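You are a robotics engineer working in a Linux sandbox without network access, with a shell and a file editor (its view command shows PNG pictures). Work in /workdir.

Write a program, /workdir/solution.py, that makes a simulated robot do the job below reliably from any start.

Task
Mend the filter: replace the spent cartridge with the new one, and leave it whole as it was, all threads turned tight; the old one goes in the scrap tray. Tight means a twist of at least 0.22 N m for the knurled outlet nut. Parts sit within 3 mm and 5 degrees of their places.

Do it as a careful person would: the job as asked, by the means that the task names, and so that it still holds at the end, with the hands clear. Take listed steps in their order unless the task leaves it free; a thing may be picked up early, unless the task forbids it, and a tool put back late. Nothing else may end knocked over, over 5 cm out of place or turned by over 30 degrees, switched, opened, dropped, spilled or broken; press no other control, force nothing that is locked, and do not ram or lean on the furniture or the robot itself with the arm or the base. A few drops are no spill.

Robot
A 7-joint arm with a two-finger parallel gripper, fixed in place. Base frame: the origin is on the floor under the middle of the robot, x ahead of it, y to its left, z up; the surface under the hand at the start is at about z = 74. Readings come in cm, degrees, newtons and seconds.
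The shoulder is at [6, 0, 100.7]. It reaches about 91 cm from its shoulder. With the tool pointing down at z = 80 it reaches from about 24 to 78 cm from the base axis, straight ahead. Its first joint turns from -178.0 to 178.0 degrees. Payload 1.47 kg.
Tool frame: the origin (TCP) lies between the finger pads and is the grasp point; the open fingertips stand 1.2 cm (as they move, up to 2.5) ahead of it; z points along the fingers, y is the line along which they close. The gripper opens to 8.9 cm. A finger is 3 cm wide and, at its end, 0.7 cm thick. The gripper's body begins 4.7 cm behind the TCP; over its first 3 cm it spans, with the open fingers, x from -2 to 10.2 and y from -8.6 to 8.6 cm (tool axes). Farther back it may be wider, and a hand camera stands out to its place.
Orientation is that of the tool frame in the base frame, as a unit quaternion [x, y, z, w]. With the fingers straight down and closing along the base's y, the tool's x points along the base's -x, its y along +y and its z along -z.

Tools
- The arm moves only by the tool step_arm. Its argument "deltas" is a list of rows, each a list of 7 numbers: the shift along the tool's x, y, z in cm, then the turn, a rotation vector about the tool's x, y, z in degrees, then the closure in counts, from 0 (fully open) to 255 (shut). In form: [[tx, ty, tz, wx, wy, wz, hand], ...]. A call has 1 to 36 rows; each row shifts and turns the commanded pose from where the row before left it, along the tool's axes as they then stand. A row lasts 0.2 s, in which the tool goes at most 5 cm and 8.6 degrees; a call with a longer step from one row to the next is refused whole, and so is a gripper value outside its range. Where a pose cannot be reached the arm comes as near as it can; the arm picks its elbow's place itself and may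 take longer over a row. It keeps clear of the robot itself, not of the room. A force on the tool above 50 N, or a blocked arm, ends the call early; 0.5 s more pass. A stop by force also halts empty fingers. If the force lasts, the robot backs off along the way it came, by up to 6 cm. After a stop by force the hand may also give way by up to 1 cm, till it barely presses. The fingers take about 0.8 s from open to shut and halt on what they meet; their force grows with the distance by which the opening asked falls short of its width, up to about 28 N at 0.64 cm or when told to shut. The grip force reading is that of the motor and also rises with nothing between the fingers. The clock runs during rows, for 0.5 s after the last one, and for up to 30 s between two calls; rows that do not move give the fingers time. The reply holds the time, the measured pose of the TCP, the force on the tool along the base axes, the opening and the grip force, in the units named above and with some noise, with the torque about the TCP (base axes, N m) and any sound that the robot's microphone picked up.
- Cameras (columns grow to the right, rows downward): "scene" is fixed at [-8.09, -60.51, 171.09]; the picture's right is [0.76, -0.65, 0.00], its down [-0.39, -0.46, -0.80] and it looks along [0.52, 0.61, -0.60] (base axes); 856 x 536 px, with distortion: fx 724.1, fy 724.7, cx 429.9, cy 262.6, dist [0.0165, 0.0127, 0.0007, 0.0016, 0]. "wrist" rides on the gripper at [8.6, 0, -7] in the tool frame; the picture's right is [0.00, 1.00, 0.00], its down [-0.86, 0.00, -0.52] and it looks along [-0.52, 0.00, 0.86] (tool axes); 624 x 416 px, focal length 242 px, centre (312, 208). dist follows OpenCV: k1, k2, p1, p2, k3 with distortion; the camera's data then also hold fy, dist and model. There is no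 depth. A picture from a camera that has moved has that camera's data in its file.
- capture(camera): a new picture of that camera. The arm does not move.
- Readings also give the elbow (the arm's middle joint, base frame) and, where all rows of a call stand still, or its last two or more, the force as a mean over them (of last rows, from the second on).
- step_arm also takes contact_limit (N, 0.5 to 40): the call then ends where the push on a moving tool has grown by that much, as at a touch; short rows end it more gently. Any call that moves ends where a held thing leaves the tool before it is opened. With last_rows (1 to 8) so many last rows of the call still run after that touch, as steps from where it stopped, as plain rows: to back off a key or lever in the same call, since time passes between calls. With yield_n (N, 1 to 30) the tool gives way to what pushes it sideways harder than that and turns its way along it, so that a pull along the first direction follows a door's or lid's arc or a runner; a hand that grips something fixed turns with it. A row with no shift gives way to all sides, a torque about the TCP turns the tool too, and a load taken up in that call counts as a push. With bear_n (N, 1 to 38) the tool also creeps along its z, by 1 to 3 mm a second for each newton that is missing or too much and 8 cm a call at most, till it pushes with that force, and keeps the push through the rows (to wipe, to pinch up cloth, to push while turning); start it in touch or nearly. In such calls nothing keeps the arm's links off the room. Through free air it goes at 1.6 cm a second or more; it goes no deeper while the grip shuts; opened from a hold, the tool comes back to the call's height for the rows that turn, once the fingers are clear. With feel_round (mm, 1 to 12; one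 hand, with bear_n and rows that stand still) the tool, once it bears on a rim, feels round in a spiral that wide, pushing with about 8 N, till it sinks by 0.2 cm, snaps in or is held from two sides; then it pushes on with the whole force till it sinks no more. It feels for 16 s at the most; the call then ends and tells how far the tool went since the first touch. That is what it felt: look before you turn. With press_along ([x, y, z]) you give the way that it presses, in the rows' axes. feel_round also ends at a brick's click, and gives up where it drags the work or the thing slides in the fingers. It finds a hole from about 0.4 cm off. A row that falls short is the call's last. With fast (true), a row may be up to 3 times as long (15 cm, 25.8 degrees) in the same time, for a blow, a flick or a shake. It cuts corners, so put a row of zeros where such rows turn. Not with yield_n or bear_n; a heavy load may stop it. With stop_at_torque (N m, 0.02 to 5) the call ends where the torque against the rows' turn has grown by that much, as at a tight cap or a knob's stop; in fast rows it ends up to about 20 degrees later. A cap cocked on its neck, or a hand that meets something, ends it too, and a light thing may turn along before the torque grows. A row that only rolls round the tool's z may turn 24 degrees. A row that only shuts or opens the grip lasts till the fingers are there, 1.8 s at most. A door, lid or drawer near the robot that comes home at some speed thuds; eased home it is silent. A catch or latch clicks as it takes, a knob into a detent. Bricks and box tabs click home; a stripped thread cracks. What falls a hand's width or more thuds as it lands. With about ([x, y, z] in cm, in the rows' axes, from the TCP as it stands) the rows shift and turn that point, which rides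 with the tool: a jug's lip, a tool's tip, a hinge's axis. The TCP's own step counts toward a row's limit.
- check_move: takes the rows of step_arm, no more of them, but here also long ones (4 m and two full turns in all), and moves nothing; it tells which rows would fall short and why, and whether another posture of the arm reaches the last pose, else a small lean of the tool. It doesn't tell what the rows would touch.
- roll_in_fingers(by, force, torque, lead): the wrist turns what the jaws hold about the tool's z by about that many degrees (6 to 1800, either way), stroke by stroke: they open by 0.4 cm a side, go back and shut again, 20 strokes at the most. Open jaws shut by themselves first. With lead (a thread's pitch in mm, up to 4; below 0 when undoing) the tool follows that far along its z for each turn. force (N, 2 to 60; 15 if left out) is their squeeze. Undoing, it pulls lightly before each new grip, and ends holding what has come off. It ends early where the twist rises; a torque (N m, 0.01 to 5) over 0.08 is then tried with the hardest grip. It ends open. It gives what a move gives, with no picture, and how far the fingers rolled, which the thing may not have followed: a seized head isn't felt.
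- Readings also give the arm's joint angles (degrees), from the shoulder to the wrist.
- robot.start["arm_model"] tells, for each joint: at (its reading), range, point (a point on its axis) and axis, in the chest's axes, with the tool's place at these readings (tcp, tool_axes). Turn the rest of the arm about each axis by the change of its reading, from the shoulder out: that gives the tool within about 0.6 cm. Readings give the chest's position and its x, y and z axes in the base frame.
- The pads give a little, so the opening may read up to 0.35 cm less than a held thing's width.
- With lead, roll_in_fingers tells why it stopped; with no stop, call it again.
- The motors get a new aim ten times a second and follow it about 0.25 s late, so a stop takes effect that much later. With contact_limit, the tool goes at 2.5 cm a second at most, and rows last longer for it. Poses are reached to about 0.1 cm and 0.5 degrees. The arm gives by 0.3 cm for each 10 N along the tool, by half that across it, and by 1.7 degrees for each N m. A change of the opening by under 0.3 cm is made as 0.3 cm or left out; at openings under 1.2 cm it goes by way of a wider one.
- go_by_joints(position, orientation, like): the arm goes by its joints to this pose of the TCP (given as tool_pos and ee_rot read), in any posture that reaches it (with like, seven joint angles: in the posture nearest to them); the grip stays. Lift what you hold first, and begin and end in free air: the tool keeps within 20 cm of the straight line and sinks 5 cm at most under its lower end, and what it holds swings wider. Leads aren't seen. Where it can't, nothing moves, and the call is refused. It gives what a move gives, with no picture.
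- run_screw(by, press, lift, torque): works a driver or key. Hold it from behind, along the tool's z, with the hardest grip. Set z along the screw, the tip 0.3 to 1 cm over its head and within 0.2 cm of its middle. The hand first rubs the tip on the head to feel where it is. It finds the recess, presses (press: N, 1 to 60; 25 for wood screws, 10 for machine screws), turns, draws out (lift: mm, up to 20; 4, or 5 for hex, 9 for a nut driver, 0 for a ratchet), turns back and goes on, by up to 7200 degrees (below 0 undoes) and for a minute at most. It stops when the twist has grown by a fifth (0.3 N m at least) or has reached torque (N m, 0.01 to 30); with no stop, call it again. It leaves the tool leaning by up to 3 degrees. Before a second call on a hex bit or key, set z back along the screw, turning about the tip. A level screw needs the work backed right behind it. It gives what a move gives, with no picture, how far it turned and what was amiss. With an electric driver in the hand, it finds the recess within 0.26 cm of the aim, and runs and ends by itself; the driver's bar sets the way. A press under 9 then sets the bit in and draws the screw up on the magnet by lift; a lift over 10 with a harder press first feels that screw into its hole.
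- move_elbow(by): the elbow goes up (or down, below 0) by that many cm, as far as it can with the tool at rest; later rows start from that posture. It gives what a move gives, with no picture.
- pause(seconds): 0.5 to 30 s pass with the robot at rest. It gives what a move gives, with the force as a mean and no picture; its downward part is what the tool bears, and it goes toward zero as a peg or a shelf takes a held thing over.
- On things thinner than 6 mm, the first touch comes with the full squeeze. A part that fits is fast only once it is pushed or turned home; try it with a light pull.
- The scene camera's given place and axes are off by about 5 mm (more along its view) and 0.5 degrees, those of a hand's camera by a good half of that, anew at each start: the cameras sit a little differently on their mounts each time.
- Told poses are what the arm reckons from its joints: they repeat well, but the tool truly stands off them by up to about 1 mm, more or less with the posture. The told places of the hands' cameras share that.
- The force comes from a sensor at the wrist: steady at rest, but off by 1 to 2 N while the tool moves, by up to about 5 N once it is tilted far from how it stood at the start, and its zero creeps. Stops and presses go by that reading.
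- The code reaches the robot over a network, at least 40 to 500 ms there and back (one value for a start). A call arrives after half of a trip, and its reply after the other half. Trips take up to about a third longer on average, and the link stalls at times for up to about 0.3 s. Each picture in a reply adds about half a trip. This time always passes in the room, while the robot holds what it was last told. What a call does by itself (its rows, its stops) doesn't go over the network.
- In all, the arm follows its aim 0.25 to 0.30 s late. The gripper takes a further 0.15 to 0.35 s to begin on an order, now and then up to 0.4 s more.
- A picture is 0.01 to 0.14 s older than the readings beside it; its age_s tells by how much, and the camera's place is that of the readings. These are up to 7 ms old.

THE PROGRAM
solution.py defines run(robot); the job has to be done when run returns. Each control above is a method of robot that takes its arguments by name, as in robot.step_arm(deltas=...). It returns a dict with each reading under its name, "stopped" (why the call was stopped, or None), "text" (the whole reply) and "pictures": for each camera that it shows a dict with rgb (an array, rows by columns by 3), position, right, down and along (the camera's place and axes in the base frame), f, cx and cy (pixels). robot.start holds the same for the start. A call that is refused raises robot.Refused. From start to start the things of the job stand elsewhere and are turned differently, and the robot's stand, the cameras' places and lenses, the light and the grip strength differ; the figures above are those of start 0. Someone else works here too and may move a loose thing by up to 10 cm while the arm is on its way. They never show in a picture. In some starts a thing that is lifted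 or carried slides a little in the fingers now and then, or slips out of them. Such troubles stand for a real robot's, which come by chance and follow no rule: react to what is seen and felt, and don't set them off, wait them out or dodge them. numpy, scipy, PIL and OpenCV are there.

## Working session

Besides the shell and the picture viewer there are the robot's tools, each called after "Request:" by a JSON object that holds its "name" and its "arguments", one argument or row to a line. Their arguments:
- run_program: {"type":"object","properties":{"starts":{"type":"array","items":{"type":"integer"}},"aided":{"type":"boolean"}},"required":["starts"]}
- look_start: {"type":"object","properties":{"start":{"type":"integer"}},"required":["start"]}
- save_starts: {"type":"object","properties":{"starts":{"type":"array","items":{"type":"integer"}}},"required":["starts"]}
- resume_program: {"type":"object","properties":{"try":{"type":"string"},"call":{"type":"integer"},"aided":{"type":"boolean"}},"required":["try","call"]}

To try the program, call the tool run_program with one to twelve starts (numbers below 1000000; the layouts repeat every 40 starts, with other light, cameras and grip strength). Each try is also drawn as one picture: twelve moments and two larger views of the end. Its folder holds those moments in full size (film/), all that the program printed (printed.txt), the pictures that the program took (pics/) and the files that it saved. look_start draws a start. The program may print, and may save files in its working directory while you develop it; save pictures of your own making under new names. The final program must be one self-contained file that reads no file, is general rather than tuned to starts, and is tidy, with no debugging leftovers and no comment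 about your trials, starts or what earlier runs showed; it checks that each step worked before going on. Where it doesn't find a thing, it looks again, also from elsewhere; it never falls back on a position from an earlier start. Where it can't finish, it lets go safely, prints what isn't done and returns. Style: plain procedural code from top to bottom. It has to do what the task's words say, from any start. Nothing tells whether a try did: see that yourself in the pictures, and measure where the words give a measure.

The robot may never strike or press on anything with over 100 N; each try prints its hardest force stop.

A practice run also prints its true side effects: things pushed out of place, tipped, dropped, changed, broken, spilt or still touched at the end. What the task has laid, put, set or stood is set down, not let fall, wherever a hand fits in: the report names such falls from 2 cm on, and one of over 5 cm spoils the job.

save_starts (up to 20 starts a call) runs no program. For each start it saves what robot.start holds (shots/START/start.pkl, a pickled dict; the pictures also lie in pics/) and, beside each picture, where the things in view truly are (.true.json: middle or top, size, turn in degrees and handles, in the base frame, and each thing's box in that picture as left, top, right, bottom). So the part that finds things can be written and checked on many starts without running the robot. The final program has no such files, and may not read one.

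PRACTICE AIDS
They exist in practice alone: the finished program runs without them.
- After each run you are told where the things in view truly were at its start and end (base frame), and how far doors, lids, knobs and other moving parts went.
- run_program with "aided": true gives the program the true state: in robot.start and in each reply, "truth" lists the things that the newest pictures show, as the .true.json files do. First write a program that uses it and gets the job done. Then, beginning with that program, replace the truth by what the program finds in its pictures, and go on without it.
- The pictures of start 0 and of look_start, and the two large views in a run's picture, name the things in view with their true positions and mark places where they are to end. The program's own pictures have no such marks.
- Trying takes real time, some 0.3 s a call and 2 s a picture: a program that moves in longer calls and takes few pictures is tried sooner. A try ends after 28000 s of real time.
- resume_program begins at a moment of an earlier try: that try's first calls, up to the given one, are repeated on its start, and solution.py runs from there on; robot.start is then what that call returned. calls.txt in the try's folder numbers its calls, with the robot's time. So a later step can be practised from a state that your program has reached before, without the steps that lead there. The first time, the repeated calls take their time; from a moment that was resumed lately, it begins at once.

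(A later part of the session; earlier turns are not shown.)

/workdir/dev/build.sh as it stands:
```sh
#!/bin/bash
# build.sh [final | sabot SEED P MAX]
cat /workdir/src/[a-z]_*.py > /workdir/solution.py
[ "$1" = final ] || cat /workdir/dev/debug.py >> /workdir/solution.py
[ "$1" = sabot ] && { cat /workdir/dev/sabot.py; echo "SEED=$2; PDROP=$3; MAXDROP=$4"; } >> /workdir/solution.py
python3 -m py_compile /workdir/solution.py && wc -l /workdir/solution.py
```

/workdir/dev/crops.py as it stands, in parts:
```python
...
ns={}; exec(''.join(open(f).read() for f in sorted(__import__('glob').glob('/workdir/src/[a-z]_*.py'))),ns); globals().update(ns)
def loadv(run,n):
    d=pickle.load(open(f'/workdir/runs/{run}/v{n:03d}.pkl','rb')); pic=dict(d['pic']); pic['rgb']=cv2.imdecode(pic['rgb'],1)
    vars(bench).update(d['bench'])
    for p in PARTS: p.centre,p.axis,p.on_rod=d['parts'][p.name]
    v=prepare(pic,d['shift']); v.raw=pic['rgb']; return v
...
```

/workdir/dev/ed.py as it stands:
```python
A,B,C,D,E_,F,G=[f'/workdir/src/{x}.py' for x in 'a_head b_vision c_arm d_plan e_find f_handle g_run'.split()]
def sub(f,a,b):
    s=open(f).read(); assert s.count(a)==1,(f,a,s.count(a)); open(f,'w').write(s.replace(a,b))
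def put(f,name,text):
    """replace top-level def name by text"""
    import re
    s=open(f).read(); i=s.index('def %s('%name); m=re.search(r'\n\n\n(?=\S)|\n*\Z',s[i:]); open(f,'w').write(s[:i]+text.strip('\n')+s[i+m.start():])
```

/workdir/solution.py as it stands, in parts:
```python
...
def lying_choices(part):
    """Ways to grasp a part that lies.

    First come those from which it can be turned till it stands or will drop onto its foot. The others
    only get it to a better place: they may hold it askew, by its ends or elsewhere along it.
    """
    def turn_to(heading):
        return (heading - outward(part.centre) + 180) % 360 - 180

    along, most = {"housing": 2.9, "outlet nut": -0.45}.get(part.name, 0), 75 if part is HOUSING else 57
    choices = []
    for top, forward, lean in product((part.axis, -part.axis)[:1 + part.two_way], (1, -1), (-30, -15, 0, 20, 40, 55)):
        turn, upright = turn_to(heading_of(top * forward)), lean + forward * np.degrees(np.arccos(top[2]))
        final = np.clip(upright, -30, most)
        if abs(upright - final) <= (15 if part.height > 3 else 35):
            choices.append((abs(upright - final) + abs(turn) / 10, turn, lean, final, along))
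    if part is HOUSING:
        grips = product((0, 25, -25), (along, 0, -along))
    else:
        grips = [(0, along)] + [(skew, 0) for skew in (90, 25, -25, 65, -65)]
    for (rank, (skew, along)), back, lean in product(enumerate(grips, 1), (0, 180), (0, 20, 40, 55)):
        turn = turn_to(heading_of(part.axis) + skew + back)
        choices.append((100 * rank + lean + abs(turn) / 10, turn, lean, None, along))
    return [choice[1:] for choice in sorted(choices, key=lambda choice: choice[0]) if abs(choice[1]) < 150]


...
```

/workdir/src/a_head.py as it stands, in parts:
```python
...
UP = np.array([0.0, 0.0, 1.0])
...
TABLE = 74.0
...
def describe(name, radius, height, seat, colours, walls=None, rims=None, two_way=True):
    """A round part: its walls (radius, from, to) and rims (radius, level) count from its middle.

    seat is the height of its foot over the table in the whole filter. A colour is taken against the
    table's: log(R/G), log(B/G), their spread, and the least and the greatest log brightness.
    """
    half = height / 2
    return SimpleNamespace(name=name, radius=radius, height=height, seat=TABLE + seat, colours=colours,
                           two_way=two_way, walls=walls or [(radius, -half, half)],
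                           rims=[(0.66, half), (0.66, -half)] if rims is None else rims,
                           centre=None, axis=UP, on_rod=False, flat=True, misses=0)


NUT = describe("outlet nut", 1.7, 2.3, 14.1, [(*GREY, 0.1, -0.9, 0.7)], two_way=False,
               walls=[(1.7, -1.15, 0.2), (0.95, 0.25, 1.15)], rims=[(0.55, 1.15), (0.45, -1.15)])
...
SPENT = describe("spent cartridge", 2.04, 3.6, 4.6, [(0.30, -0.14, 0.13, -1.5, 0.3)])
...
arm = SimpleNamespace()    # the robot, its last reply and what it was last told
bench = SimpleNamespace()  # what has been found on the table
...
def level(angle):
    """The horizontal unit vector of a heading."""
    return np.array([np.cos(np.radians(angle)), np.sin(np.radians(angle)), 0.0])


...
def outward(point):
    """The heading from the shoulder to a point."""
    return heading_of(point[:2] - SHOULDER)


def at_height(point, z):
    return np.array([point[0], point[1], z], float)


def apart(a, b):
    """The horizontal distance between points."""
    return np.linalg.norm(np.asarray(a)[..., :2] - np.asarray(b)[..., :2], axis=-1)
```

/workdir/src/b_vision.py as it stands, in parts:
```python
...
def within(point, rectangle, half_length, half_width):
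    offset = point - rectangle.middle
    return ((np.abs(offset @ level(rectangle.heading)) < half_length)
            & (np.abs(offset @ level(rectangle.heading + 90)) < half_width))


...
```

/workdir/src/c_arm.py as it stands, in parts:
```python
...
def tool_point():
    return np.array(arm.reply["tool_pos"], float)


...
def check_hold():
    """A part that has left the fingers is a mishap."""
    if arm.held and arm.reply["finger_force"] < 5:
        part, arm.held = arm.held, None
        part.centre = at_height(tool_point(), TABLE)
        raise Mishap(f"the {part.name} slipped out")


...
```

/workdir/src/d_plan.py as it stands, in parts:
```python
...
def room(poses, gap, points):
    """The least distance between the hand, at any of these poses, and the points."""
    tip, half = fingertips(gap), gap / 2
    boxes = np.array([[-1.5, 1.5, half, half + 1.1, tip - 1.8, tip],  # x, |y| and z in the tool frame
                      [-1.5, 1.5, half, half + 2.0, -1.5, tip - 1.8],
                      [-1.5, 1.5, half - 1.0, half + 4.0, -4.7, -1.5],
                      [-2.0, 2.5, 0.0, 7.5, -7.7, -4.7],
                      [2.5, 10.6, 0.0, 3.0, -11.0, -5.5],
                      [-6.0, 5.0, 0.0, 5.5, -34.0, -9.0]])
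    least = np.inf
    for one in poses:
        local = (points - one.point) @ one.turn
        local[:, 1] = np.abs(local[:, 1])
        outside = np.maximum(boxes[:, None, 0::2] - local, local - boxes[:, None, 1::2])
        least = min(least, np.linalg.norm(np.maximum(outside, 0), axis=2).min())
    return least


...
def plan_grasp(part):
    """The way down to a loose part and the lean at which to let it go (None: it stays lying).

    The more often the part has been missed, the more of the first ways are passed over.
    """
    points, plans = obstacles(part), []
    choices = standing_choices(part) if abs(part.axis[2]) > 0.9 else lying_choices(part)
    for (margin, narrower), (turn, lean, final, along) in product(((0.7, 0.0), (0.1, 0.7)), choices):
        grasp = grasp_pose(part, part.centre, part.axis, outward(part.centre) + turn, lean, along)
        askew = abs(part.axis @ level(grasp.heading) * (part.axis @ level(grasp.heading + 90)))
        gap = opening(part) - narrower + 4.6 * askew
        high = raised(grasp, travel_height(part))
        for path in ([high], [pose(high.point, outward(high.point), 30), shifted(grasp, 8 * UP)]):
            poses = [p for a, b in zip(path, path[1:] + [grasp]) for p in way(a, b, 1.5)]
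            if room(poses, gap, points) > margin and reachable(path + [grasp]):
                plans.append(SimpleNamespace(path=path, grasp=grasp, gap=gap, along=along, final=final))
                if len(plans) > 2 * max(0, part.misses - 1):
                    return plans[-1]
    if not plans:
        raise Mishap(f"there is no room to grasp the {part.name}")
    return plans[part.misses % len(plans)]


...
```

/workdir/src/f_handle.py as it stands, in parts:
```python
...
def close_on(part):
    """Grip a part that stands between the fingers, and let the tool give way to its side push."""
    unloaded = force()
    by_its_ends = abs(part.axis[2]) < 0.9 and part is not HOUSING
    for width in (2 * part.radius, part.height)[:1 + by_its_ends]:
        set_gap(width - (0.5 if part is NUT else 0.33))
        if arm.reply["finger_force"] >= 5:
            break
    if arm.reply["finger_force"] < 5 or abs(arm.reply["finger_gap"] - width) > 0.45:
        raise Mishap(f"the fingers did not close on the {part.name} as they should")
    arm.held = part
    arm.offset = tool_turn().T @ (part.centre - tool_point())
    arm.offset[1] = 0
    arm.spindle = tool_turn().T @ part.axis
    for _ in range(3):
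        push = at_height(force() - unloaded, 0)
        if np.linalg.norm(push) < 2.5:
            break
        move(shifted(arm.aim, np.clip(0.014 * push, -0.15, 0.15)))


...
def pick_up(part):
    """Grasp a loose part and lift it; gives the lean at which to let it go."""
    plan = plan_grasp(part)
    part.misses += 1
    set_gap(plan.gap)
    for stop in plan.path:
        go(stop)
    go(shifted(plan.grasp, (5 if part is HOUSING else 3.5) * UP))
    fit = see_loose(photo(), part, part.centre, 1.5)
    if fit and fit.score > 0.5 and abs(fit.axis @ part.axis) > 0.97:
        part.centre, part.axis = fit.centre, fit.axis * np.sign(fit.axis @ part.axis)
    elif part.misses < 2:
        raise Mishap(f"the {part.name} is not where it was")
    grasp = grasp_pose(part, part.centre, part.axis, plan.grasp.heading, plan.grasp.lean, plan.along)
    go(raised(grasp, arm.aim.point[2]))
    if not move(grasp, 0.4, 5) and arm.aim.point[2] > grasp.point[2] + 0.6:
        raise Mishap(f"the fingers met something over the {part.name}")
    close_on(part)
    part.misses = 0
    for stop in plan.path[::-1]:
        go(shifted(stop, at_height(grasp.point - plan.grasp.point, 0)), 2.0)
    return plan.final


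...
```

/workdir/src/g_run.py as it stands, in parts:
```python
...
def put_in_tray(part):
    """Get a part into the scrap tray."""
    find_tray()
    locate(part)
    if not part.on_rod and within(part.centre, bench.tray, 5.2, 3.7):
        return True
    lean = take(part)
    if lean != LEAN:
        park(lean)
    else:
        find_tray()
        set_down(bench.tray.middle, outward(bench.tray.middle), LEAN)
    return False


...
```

```bash
cd /workdir/dev && cat > /tmp/e5.py <<'E'
from ed import *
sub(D,'''    """The least distance between the hand, at any of these poses, and the points."""''','''    """The least distance between the points and the hand, with the space in its jaws, at any of these poses."""''')
sub(D,'''[[-1.5, 1.5, half, half + 1.1, tip - 1.8, tip],  # x, |y| and z in the tool frame
                      [-1.5, 1.5, half, half + 2.0, -1.5, tip - 1.8],
                      [-1.5, 1.5, half - 1.0, half + 4.0, -4.7, -1.5],''','''[[-1.5, 1.5, 0.0, half + 1.1, tip - 1.8, tip],  # x, |y| and z in the tool frame
                      [-1.5, 1.5, 0.0, half + 2.0, -1.5, tip - 1.8],
                      [-1.5, 1.5, 0.0, half + 4.0, -4.7, -1.5],''')
sub(D,'max(0, part.misses - 1)','max(0, part.misses - 2)')
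sub(F,'''    plan = plan_grasp(part)
    part.misses += 1
''','''    part.misses += 1
    plan = plan_grasp(part)
''')
sub(F,'''    if fit and fit.score > 0.5 and abs(fit.axis @ part.axis) > 0.97:
        part.centre, part.axis = fit.centre, fit.axis * np.sign(fit.axis @ part.axis)
    elif part.misses < 2:
''','''    seen = fit and fit.score > 0.5
    if seen and abs(fit.axis @ part.axis) > 0.97:
        part.centre, part.axis = fit.centre, fit.axis * np.sign(fit.axis @ part.axis)
    elif part.misses < 2 and not (seen and apart(fit.centre, part.centre) < 1.2):
''')
sub(C,'''        part.centre = at_height(tool_point(), TABLE)
''','''        part.centre, part.fallen = at_height(tool_point(), TABLE), True
''')
sub(F,'''    arm.held = part
''','''    arm.held, part.fallen = part, False
''')
sub(A,'on_rod=False, flat=True, misses=0)','on_rod=False, flat=True, fallen=False, misses=0)')
sub(G,'''    """Get a part into the scrap tray."""''','''    """Get a part into the scrap tray; one that has fallen into it is set down anew if it can be grasped."""''')
sub(G,'''within(part.centre, bench.tray, 5.2, 3.7):''','''within(part.centre, bench.tray, 6.0, 4.5) and (not part.fallen or part.misses > 2):''')
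E
PYTHONPATH=. python3 /tmp/e5.py && ./build.sh final && python3 t9.py | grep -v "None$\|^018_start26" ; python3 t9.py | head -3; python3 - <<'E'
import sys; sys.path.insert(0,'/workdir/dev')
import crops
from crops import *
def reach_ok(ps):
    return all(np.linalg.norm(p.point+1.5*level(outward(p.point))-19*p.turn[:,2]-[6,0,100.7])<72 for p in ps)
crops.ns['reachable']=reach_ok
np.set_printoptions(precision=2,suppress=True)
def show(part):
    try:
        p=plan_grasp(part); print(part.name,part.centre,part.axis,'->',p.grasp.point,round(p.grasp.heading),p.grasp.lean,round(p.gap,1),p.along,p.final)
    except Mishap as m: print(part.centre,m)
loadv('020_start35',12); print(bench.tray); show(NUT)
# spent standing anywhere in the tray
for dx,dy in ((0,0),(2,1),(4,0),(4.8,3.3),(0,3.3),(-3,-2)):
    NUT.centre=None; NUT.on_rod=True
    SPENT.centre=bench.tray.middle+dx*level(bench.tray.heading)+dy*level(bench.tray.heading+90)+1.8*UP; SPENT.axis=UP; SPENT.on_rod=False; show(SPENT)
E
```

```text
1325 /workdir/solution.py
018_start13 there is no room to grasp the housing
018_start28 [ 0.52804765 -0.84921474 -0.        ] [63.46427953 15.73991039 77.05      ] -58.126362888006554 0 7.1000000000000005 -2.9 None
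018_start13 there is no room to grasp the housing
018_start3 [0.04062578 0.99917443 0.        ] [82.1631141   3.89939963 76.85531151] -2.328326553099067 55 5.680000000000001 0 None
namespace(middle=array([ 66.8, -32.6,  74.4]), heading=85.91438293457031)
[ 65.05 -23.78  75.7 ] there is no room to grasp the outlet nut
spent cartridge [ 66.8 -32.6  76.2] [0. 0. 1.] -> [ 66.48 -32.42  77.6 ] -28 25 5.7 0 25
spent cartridge [ 65.95 -30.53  76.2 ] [0. 0. 1.] -> [ 65.33 -30.21  77.6 ] -27 47.0 5.0 0 47.0
spent cartridge [ 67.09 -28.61  76.2 ] [0. 0. 1.] -> [ 67.09 -28.61  77.6 ] -70 0 5.0 0 0
[ 63.86 -27.57  76.2 ] there is no room to grasp the spent cartridge
spent cartridge [ 63.51 -32.36  76.2 ] [0. 0. 1.] -> [ 63.51 -32.36  77.6 ] -14 0 5.0 0 0
[ 68.59 -35.73  76.2 ] there is no room to grasp the spent cartridge
```

```bash
cd /workdir/dev && PYTHONPATH=. python3 - <<'E'
from ed import *
sub(D,'''grips = [(0, along)] + [(skew, 0) for skew in (90, 25, -25, 65, -65)]''','''grips = [(0, along), (90, 0), (0, 0.8), (0, -0.8), (25, 0), (-25, 0), (65, 0), (-65, 0)]''')
E
./build.sh final; python3 - <<'E'
import sys; sys.path.insert(0,'/workdir/dev')
import crops
from crops import *
def reach_ok(ps):
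    return all(np.linalg.norm(p.point+1.5*level(outward(p.point))-19*p.turn[:,2]-[6,0,100.7])<72 for p in ps)
crops.ns['reachable']=reach_ok
np.set_printoptions(precision=2,suppress=True)
import time
loadv('020_start35',12); t=time.time()
p=plan_grasp(NUT); print(p.grasp.point,round(p.grasp.heading),p.grasp.lean,round(p.gap,1),p.along,p.final,time.time()-t)
E
awk 'length>120{print FNR": "length}' ../solution.py; grep -n -i "start\b\|trial\|debug\|run 0\|truth" ../solution.py
```

```text
1325 /workdir/solution.py
[ 65.26 -23.01  76.65] -105 0 4.3 0.8 None 0.7414379119873047
461:def shifted(start, shift):
462:    return SimpleNamespace(**{**vars(start), "point": start.point + shift})
465:def raised(start, z):
466:    return shifted(start, UP * (z - start.point[2]))
469:def way(start, goal, step):
471:    swing = abs(goal.heading - start.heading) + abs(goal.lean - start.lean)
472:    count = max(1, int(np.ceil(max(np.linalg.norm(goal.point - start.point) / step, swing / 7))))
473:    return [pose(*(a + (b - a) * share for a, b in ((start.point, goal.point), (start.heading, goal.heading),
474:                                                    (start.lean, goal.lean))))
628:    """Start from the home posture again if the elbow has wandered or the arm has wound itself up."""
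811:    found = [entry for picture in arm.robot.start["pictures"].values() for entry in see_plates(prepare(picture))]
1306:    arm.robot, arm.reply, arm.held, arm.closure, arm.camera_error = robot, robot.start, None, 0, np.zeros(3)
```

```bash
cd /workdir && python3 - <<'E'
import ast
src=open('solution.py').read(); t=ast.parse(src)
defs=[n.name for n in t.body if isinstance(n,ast.FunctionDef)]+[x.id for n in t.body if isinstance(n,ast.Assign) for x in n.targets if isinstance(x,ast.Name)]
used={n.id for n in ast.walk(t) if isinstance(n,ast.Name) and isinstance(n.ctx,ast.Load)}
print('unused:',[d for d in defs if d not in used])
import builtins
for f in [n for n in t.body if isinstance(n,ast.FunctionDef)]:
    st={n.id for n in ast.walk(f) if isinstance(n,ast.Name) and isinstance(n.ctx,ast.Store)}|{a.arg for n in ast.walk(f) if isinstance(n,ast.arguments) for a in n.args+n.kwonlyargs+[x for x in (n.vararg,n.kwarg) if x]}|{n.name for n in ast.walk(f) if isinstance(n,(ast.FunctionDef,ast.ExceptHandler))}
    ld={n.id for n in ast.walk(f) if isinstance(n,ast.Name) and isinstance(n.ctx,ast.Load)}
    glob=set(defs)|{n.name for n in t.body if isinstance(n,ast.ClassDef)}|{(a.asname or a.name) for n in t.body if isinstance(n,(ast.Import,ast.ImportFrom)) for a in n.names}
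    if ld-st-glob-set(dir(builtins)): print(f.name,'undefined',ld-st-glob-set(dir(builtins)))
    if st-ld-{f.name,'_',None}: print(f.name,'unused local',st-ld-{f.name,'_',None})
E
```

```text
unused: []
```

Request:
{"name": "run_program", "arguments": {
  "starts": [132,133,134,135,136,138,139,142,143,144,146,148],
  "aided": false
}}

```text
start 132: the program ran to its end; ended at 1186 s after 414 calls; force stops 0; side effects: none; picture: runs/021_start132/film.png
truly, at the start (base frame, cm): new cartridge middle [65.8, 35.1, 75.8], turned -2.0 degrees; mesh ring middle [66.0, 19.0, 82.8], turned -90.0 degrees; mineral ring middle [66.0, 19.0, 84.6], turned -90.0 degrees; pleated ring middle [66.0, 19.0, 86.5], turned -90.0 degrees; filter housing middle [66.0, 19.0, 83.0], turned -90.0 degrees; knurled outlet nut middle [66.0, 19.0, 89.3], turned -90.0 degrees; spent cartridge middle [66.0, 19.0, 80.4], turned -90.0 degrees; scrap tray top [59.2, -4.4, 74.4], turned -99.0 degrees
truly, at the end (base frame, cm): new cartridge middle [66.0, 19.1, 80.4], turned -15.0 degrees; mesh ring middle [66.0, 19.1, 82.8], turned -89.0 degrees; mineral ring middle [66.0, 19.0, 84.6], turned -89.0 degrees; pleated ring middle [65.9, 19.1, 86.5], turned -90.0 degrees; filter housing middle [66.0, 19.1, 83.0], turned -91.0 degrees; knurled outlet nut middle [66.0, 19.0, 89.2], turned -107.0 degrees; spent cartridge middle [59.6, -4.2, 76.2], turned -112.0 degrees; scrap tray top [59.2, -4.4, 74.4], turned -99.0 degrees; scrap tray middle [59.2, -4.4, 75.5], turned -99.0 degrees; shower filter leaflet middle [86.6, 12.4, 87.3], turned -88.0 degrees
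the nut bears a twist of 0.34 N m
the filter is mended

start 133: the program ran to its end; ended at 1116 s after 375 calls; force stops 0; side effects: none; picture: runs/021_start133/film.png
truly, at the start (base frame, cm): new cartridge middle [78.1, 24.5, 75.8], turned -129.0 degrees; mesh ring middle [71.0, 14.0, 82.8], turned -90.0 degrees; mineral ring middle [71.0, 14.0, 84.6], turned -90.0 degrees; pleated ring middle [71.0, 14.0, 86.5], turned -90.0 degrees; filter housing middle [71.0, 14.0, 83.0], turned -90.0 degrees; knurled outlet nut middle [71.0, 14.0, 89.3], turned -90.0 degrees; spent cartridge middle [71.0, 14.0, 80.4], turned -90.0 degrees; scrap tray top [74.2, -1.0, 74.4], turned -88.0 degrees
truly, at the end (base frame, cm): new cartridge middle [71.1, 14.1, 80.4], turned -136.0 degrees; mesh ring middle [70.9, 14.0, 82.8], turned -91.0 degrees; mineral ring middle [71.1, 14.1, 84.6], turned -91.0 degrees; pleated ring middle [71.0, 13.9, 86.5], turned -92.0 degrees; filter housing middle [71.0, 14.0, 83.0], turned -90.0 degrees; knurled outlet nut middle [71.0, 14.0, 89.2], turned -113.0 degrees; spent cartridge middle [74.2, -0.9, 76.2], turned -105.0 degrees; scrap tray top [74.2, -1.0, 74.4], turned -88.0 degrees; scrap tray middle [74.2, -1.0, 75.5], turned -88.0 degrees
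the nut bears a twist of 0.35 N m
the filter is mended

start 134: the program ran to its end; ended at 1044 s after 364 calls; force stops 0; side effects: none; picture: runs/021_start134/film.png
truly, at the start (base frame, cm): new cartridge middle [76.2, 26.3, 75.8], turned -7.0 degrees; mesh ring middle [71.0, 14.0, 82.8], turned -90.0 degrees; mineral ring middle [71.0, 14.0, 84.6], turned -90.0 degrees; pleated ring middle [71.0, 14.0, 86.5], turned -90.0 degrees; filter housing middle [71.0, 14.0, 83.0], turned -90.0 degrees; knurled outlet nut middle [71.0, 14.0, 89.3], turned -90.0 degrees; spent cartridge middle [71.0, 14.0, 80.4], turned -90.0 degrees; scrap tray top [63.4, -15.2, 74.4], turned -114.0 degrees; scrap tray middle [63.4, -15.2, 75.5], turned -114.0 degrees
truly, at the end (base frame, cm): new cartridge middle [71.1, 14.0, 80.4], turned -16.0 degrees; mesh ring middle [71.1, 14.0, 82.8], turned -91.0 degrees; mineral ring middle [71.0, 13.9, 84.6], turned -91.0 degrees; pleated ring middle [70.9, 14.0, 86.5], turned -91.0 degrees; filter housing middle [71.1, 14.0, 83.0], turned -90.0 degrees; knurled outlet nut middle [71.0, 14.0, 89.2], turned -172.0 degrees; spent cartridge middle [63.6, -15.2, 76.2], turned -117.0 degrees; scrap tray top [63.4, -15.2, 74.4], turned -114.0 degrees; scrap tray middle [63.4, -15.2, 75.5], turned -114.0 degrees
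the nut bears a twist of 0.45 N m
the filter is mended

start 135: the program ran to its end; ended at 1081 s after 402 calls; force stops 0; side effects: none; picture: runs/021_start135/film.png
truly, at the start (base frame, cm): new cartridge middle [69.0, 41.1, 75.8], turned 47.0 degrees; mesh ring middle [71.0, 14.0, 82.8], turned -90.0 degrees; mineral ring middle [71.0, 14.0, 84.6], turned -90.0 degrees; pleated ring middle [71.0, 14.0, 86.5], turned -90.0 degrees; filter housing middle [71.0, 14.0, 83.0], turned -90.0 degrees; knurled outlet nut middle [71.0, 14.0, 89.3], turned -90.0 degrees; spent cartridge middle [71.0, 14.0, 80.4], turned -90.0 degrees; scrap tray top [69.3, -7.5, 74.4], turned -115.0 degrees
truly, at the end (base frame, cm): new cartridge middle [71.0, 14.0, 80.4], turned 27.0 degrees; mesh ring middle [71.0, 14.1, 82.8], turned -64.0 degrees; mineral ring middle [71.0, 14.1, 84.6], turned -88.0 degrees; pleated ring middle [70.9, 14.1, 86.5], turned -92.0 degrees; filter housing middle [71.1, 14.1, 83.0], turned -174.0 degrees; knurled outlet nut middle [71.0, 14.0, 89.2], turned -113.0 degrees; spent cartridge middle [69.4, -7.4, 76.2], turned -109.0 degrees; scrap tray top [69.3, -7.5, 74.4], turned -115.0 degrees; scrap tray middle [69.3, -7.5, 75.5], turned -115.0 degrees; shower filter leaflet middle [87.6, 25.2, 87.3], turned -91.0 degrees
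the mineral ring slipped out; looking again
the mesh ring slipped out; looking again
the nut bears a twist of 0.37 N m
the filter is mended

start 136: the program ran to its end; ended at 1003 s after 364 calls; force stops 0; side effects: none; picture: runs/021_start136/film.png
truly, at the start (base frame, cm): new cartridge middle [74.3, 18.3, 75.8], turned -13.0 degrees; mesh ring middle [71.0, 4.0, 82.8], turned -90.0 degrees; mineral ring middle [71.0, 4.0, 84.6], turned -90.0 degrees; pleated ring middle [71.0, 4.0, 86.5], turned -90.0 degrees; filter housing middle [71.0, 4.0, 83.0], turned -90.0 degrees; knurled outlet nut middle [71.0, 4.0, 89.3], turned -90.0 degrees; spent cartridge middle [71.0, 4.0, 80.4], turned -90.0 degrees; scrap tray top [69.9, -27.3, 74.4], turned -101.0 degrees
truly, at the end (base frame, cm): new cartridge middle [71.0, 4.0, 80.4], turned -24.0 degrees; mesh ring middle [71.1, 4.0, 82.8], turned -93.0 degrees; mineral ring middle [71.0, 3.9, 84.6], turned -93.0 degrees; pleated ring middle [71.1, 4.0, 86.5], turned -92.0 degrees; filter housing middle [71.1, 4.0, 83.0], turned -91.0 degrees; knurled outlet nut middle [71.0, 4.0, 89.3], turned 153.0 degrees; spent cartridge middle [70.3, -27.4, 76.2], turned -120.0 degrees; scrap tray top [69.9, -27.3, 74.4], turned -101.0 degrees; scrap tray middle [69.9, -27.3, 75.5], turned -101.0 degrees
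the nut bears a twist of 0.34 N m
the filter is mended

start 138: the program ran to its end; ended at 1146 s after 361 calls; force stops 0; side effects: none; picture: runs/021_start138/film.png
truly, at the start (base frame, cm): new cartridge middle [60.1, 24.4, 75.8], turned 143.0 degrees; mesh ring middle [66.0, 14.0, 82.8], turned -90.0 degrees; mineral ring middle [66.0, 14.0, 84.6], turned -90.0 degrees; pleated ring middle [66.0, 14.0, 86.5], turned -90.0 degrees; filter housing middle [66.0, 14.0, 83.0], turned -90.0 degrees; knurled outlet nut middle [66.0, 14.0, 89.3], turned -90.0 degrees; spent cartridge middle [66.0, 14.0, 80.4], turned -90.0 degrees; scrap tray top [67.9, -15.3, 74.4], turned -74.0 degrees; scrap tray middle [67.9, -15.3, 75.5], turned -74.0 degrees
truly, at the end (base frame, cm): new cartridge middle [66.0, 14.1, 80.4], turned 132.0 degrees; mesh ring middle [66.0, 14.1, 82.8], turned -91.0 degrees; mineral ring middle [66.1, 14.1, 84.6], turned -90.0 degrees; pleated ring middle [66.0, 14.0, 86.5], turned -90.0 degrees; filter housing middle [66.0, 14.1, 83.0], turned -89.0 degrees; knurled outlet nut middle [66.0, 14.0, 89.2], turned -111.0 degrees; spent cartridge middle [68.0, -15.3, 76.2], turned -117.0 degrees; scrap tray top [67.9, -15.3, 74.4], turned -74.0 degrees; scrap tray middle [67.9, -15.3, 75.5], turned -74.0 degrees; shower filter leaflet middle [90.7, 5.8, 87.3], turned -99.0 degrees
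the nut bears a twist of 0.39 N m
the filter is mended

start 139: the program ran to its end; ended at 1038 s after 376 calls; force stops 0; side effects: none; picture: runs/021_start139/film.png
truly, at the start (base frame, cm): new cartridge middle [67.1, 32.7, 75.8], turned 86.0 degrees; mesh ring middle [66.0, 19.0, 82.8], turned -90.0 degrees; mineral ring middle [66.0, 19.0, 84.6], turned -90.0 degrees; pleated ring middle [66.0, 19.0, 86.5], turned -90.0 degrees; filter housing middle [66.0, 19.0, 83.0], turned -90.0 degrees; knurled outlet nut middle [66.0, 19.0, 89.3], turned -90.0 degrees; spent cartridge middle [66.0, 19.0, 80.4], turned -90.0 degrees; scrap tray top [57.0, 5.0, 74.4], turned -115.0 degrees; scrap tray middle [57.0, 5.0, 75.5], turned -115.0 degrees
truly, at the end (base frame, cm): new cartridge middle [66.0, 19.0, 80.4], turned 76.0 degrees; mesh ring middle [66.0, 19.0, 82.8], turned -88.0 degrees; mineral ring middle [66.0, 18.9, 84.6], turned -89.0 degrees; pleated ring middle [65.9, 19.0, 86.5], turned -90.0 degrees; filter housing middle [66.0, 19.1, 83.0], turned -84.0 degrees; knurled outlet nut middle [66.0, 19.0, 89.2], turned -107.0 degrees; spent cartridge middle [57.3, 5.1, 76.2], turned -101.0 degrees; scrap tray top [57.0, 5.0, 74.4], turned -115.0 degrees; scrap tray middle [57.0, 5.0, 75.5], turned -115.0 degrees; shower filter leaflet middle [89.3, 13.0, 87.3], turned -96.0 degrees
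the nut bears a twist of 0.36 N m
the filter is mended

start 142: the program ran to its end; ended at 987 s after 350 calls; force stops 0; side effects: none; picture: runs/021_start142/film.png
truly, at the start (base frame, cm): new cartridge middle [76.1, 17.9, 75.8], turned -147.0 degrees; mesh ring middle [71.0, 4.0, 82.8], turned -90.0 degrees; mineral ring middle [71.0, 4.0, 84.6], turned -90.0 degrees; pleated ring middle [71.0, 4.0, 86.5], turned -90.0 degrees; filter housing middle [71.0, 4.0, 83.0], turned -90.0 degrees; knurled outlet nut middle [71.0, 4.0, 89.3], turned -90.0 degrees; spent cartridge middle [71.0, 4.0, 80.4], turned -90.0 degrees; scrap tray top [64.3, -12.0, 74.4], turned -99.0 degrees
truly, at the end (base frame, cm): new cartridge middle [71.1, 4.0, 80.4], turned -158.0 degrees; mesh ring middle [71.0, 4.0, 82.8], turned -90.0 degrees; mineral ring middle [71.1, 4.0, 84.6], turned -90.0 degrees; pleated ring middle [71.1, 3.9, 86.5], turned -90.0 degrees; filter housing middle [71.1, 4.0, 83.0], turned -91.0 degrees; knurled outlet nut middle [71.0, 4.0, 89.2], turned -101.0 degrees; spent cartridge middle [64.5, -12.0, 76.2], turned -106.0 degrees; scrap tray top [64.3, -12.0, 74.4], turned -99.0 degrees; scrap tray middle [64.3, -12.0, 75.5], turned -99.0 degrees
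the nut bears a twist of 0.61 N m
the filter is mended

start 143: the program ran to its end; ended at 1037 s after 370 calls; force stops 0; side effects: none; picture: runs/021_start143/film.png
truly, at the start (base frame, cm): new cartridge middle [51.4, 12.7, 75.8], turned 17.0 degrees; mesh ring middle [66.0, -1.0, 82.8], turned -90.0 degrees; mineral ring middle [66.0, -1.0, 84.6], turned -90.0 degrees; pleated ring middle [66.0, -1.0, 86.5], turned -90.0 degrees; filter housing middle [66.0, -1.0, 83.0], turned -90.0 degrees; knurled outlet nut middle [66.0, -1.0, 89.3], turned -90.0 degrees; spent cartridge middle [66.0, -1.0, 80.4], turned -90.0 degrees; scrap tray top [53.2, -17.4, 74.4], turned -125.0 degrees
truly, at the end (base frame, cm): new cartridge middle [66.1, -0.9, 80.4], turned 0.0 degrees; mesh ring middle [66.1, -1.0, 82.8], turned -90.0 degrees; mineral ring middle [65.9, -1.0, 84.6], turned -86.0 degrees; pleated ring middle [66.1, -1.0, 86.5], turned -85.0 degrees; filter housing middle [66.1, -1.0, 83.0], turned -91.0 degrees; knurled outlet nut middle [66.0, -1.0, 89.3], turned -90.0 degrees; spent cartridge middle [54.1, -18.0, 76.2], turned -140.0 degrees; scrap tray top [53.8, -17.9, 74.4], turned -123.0 degrees; scrap tray middle [53.8, -17.9, 75.5], turned -123.0 degrees; shower filter leaflet middle [83.6, 3.8, 87.3], turned -90.0 degrees
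the spent cartridge slipped out; looking again
the nut bears a twist of 0.35 N m
the filter is mended

start 144: the program ran to its end; ended at 1065 s after 360 calls; force stops 0; side effects: none; picture: runs/021_start144/film.png
truly, at the start (base frame, cm): new cartridge middle [76.1, 19.5, 75.8], turned 132.0 degrees; mesh ring middle [66.0, 9.0, 82.8], turned -90.0 degrees; mineral ring middle [66.0, 9.0, 84.6], turned -90.0 degrees; pleated ring middle [66.0, 9.0, 86.5], turned -90.0 degrees; filter housing middle [66.0, 9.0, 83.0], turned -90.0 degrees; knurled outlet nut middle [66.0, 9.0, 89.3], turned -90.0 degrees; spent cartridge middle [66.0, 9.0, 80.4], turned -90.0 degrees; scrap tray top [67.6, -8.5, 74.4], turned -108.0 degrees
truly, at the end (base frame, cm): new cartridge middle [66.0, 9.0, 80.4], turned 125.0 degrees; mesh ring middle [65.9, 9.0, 82.8], turned -91.0 degrees; mineral ring middle [66.0, 9.1, 84.6], turned -91.0 degrees; pleated ring middle [66.0, 9.1, 86.5], turned -91.0 degrees; filter housing middle [66.1, 9.0, 83.0], turned 153.0 degrees; knurled outlet nut middle [66.0, 9.0, 89.2], turned -107.0 degrees; spent cartridge middle [67.8, -8.3, 76.2], turned -107.0 degrees; scrap tray top [67.6, -8.5, 74.4], turned -108.0 degrees; scrap tray middle [67.6, -8.5, 75.5], turned -108.0 degrees; shower filter leaflet middle [93.9, 6.4, 87.3], turned -87.0 degrees
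the nut bears a twist of 0.37 N m
the filter is mended

start 146: the program ran to its end; ended at 1030 s after 378 calls; force stops 0; side effects: none; picture: runs/021_start146/film.png
truly, at the start (base frame, cm): new cartridge middle [74.8, 7.1, 75.8], turned -179.0 degrees; mesh ring middle [66.0, -21.0, 82.8], turned -90.0 degrees; mineral ring middle [66.0, -21.0, 84.6], turned -90.0 degrees; pleated ring middle [66.0, -21.0, 86.5], turned -90.0 degrees; filter housing middle [66.0, -21.0, 83.0], turned -90.0 degrees; knurled outlet nut middle [66.0, -21.0, 89.3], turned -90.0 degrees; spent cartridge middle [66.0, -21.0, 80.4], turned -90.0 degrees; scrap tray top [57.1, -36.5, 74.4], turned -59.0 degrees
truly, at the end (base frame, cm): new cartridge middle [66.0, -21.0, 80.4], turned 155.0 degrees; mesh ring middle [66.1, -21.0, 82.8], turned -92.0 degrees; mineral ring middle [66.1, -20.9, 84.6], turned -90.0 degrees; pleated ring middle [65.9, -21.0, 86.5], turned -90.0 degrees; filter housing middle [66.1, -21.0, 83.0], turned -90.0 degrees; knurled outlet nut middle [66.0, -21.0, 89.2], turned -98.0 degrees; spent cartridge middle [57.2, -36.6, 76.2], turned -106.0 degrees; scrap tray top [57.1, -36.5, 74.4], turned -59.0 degrees; scrap tray middle [57.1, -36.5, 75.5], turned -59.0 degrees; shower filter leaflet middle [90.6, -9.6, 87.3], turned -91.0 degrees
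the nut bears a twist of 0.38 N m
the filter is mended

start 148: the program ran to its end; ended at 1009 s after 352 calls; force stops 0; side effects: none; picture: runs/021_start148/film.png
truly, at the start (base frame, cm): new cartridge middle [70.2, 14.9, 75.8], turned 145.0 degrees; mesh ring middle [66.0, -1.0, 82.8], turned -90.0 degrees; mineral ring middle [66.0, -1.0, 84.6], turned -90.0 degrees; pleated ring middle [66.0, -1.0, 86.5], turned -90.0 degrees; filter housing middle [66.0, -1.0, 83.0], turned -90.0 degrees; knurled outlet nut middle [66.0, -1.0, 89.3], turned -90.0 degrees; spent cartridge middle [66.0, -1.0, 80.4], turned -90.0 degrees; scrap tray top [65.6, -16.6, 74.4], turned -102.0 degrees
truly, at the end (base frame, cm): new cartridge middle [66.1, -1.0, 80.4], turned 131.0 degrees; mesh ring middle [66.0, -1.0, 82.8], turned -90.0 degrees; mineral ring middle [66.1, -1.0, 84.6], turned -91.0 degrees; pleated ring middle [66.1, -1.0, 86.5], turned -90.0 degrees; filter housing middle [66.0, -1.0, 83.0], turned -90.0 degrees; knurled outlet nut middle [66.0, -1.0, 89.2], turned 85.0 degrees; spent cartridge middle [65.8, -16.7, 76.2], turned -105.0 degrees; scrap tray top [65.6, -16.6, 74.4], turned -102.0 degrees; scrap tray middle [65.6, -16.6, 75.5], turned -102.0 degrees; shower filter leaflet middle [89.1, 4.9, 87.3], turned -83.0 degrees
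the nut bears a twist of 0.38 N m
the filter is mended
```

```bash
cd /workdir && ls -la solution.py && wc -l solution.py && md5sum solution.py && ls runs | tail -15 && grep -n -i -E "truth|sabot|debug|open\(|imwrite|pickle|np\.load|np\.save" solution.py | head -20; ls runs/021_start143
```

```text
-rw-r--r-- 1 agent agent 57433 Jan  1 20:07 solution.py
1325 solution.py
fa969b7f8c76fddc1c346b1f910ca149  solution.py
020_start35
020_start6
020_start9
021_start132
021_start133
021_start134
021_start135
021_start136
021_start138
021_start139
021_start142
021_start143
021_start144
021_start146
021_start148
calls.txt
film
film.png
pics
printed.txt
solution.py
```

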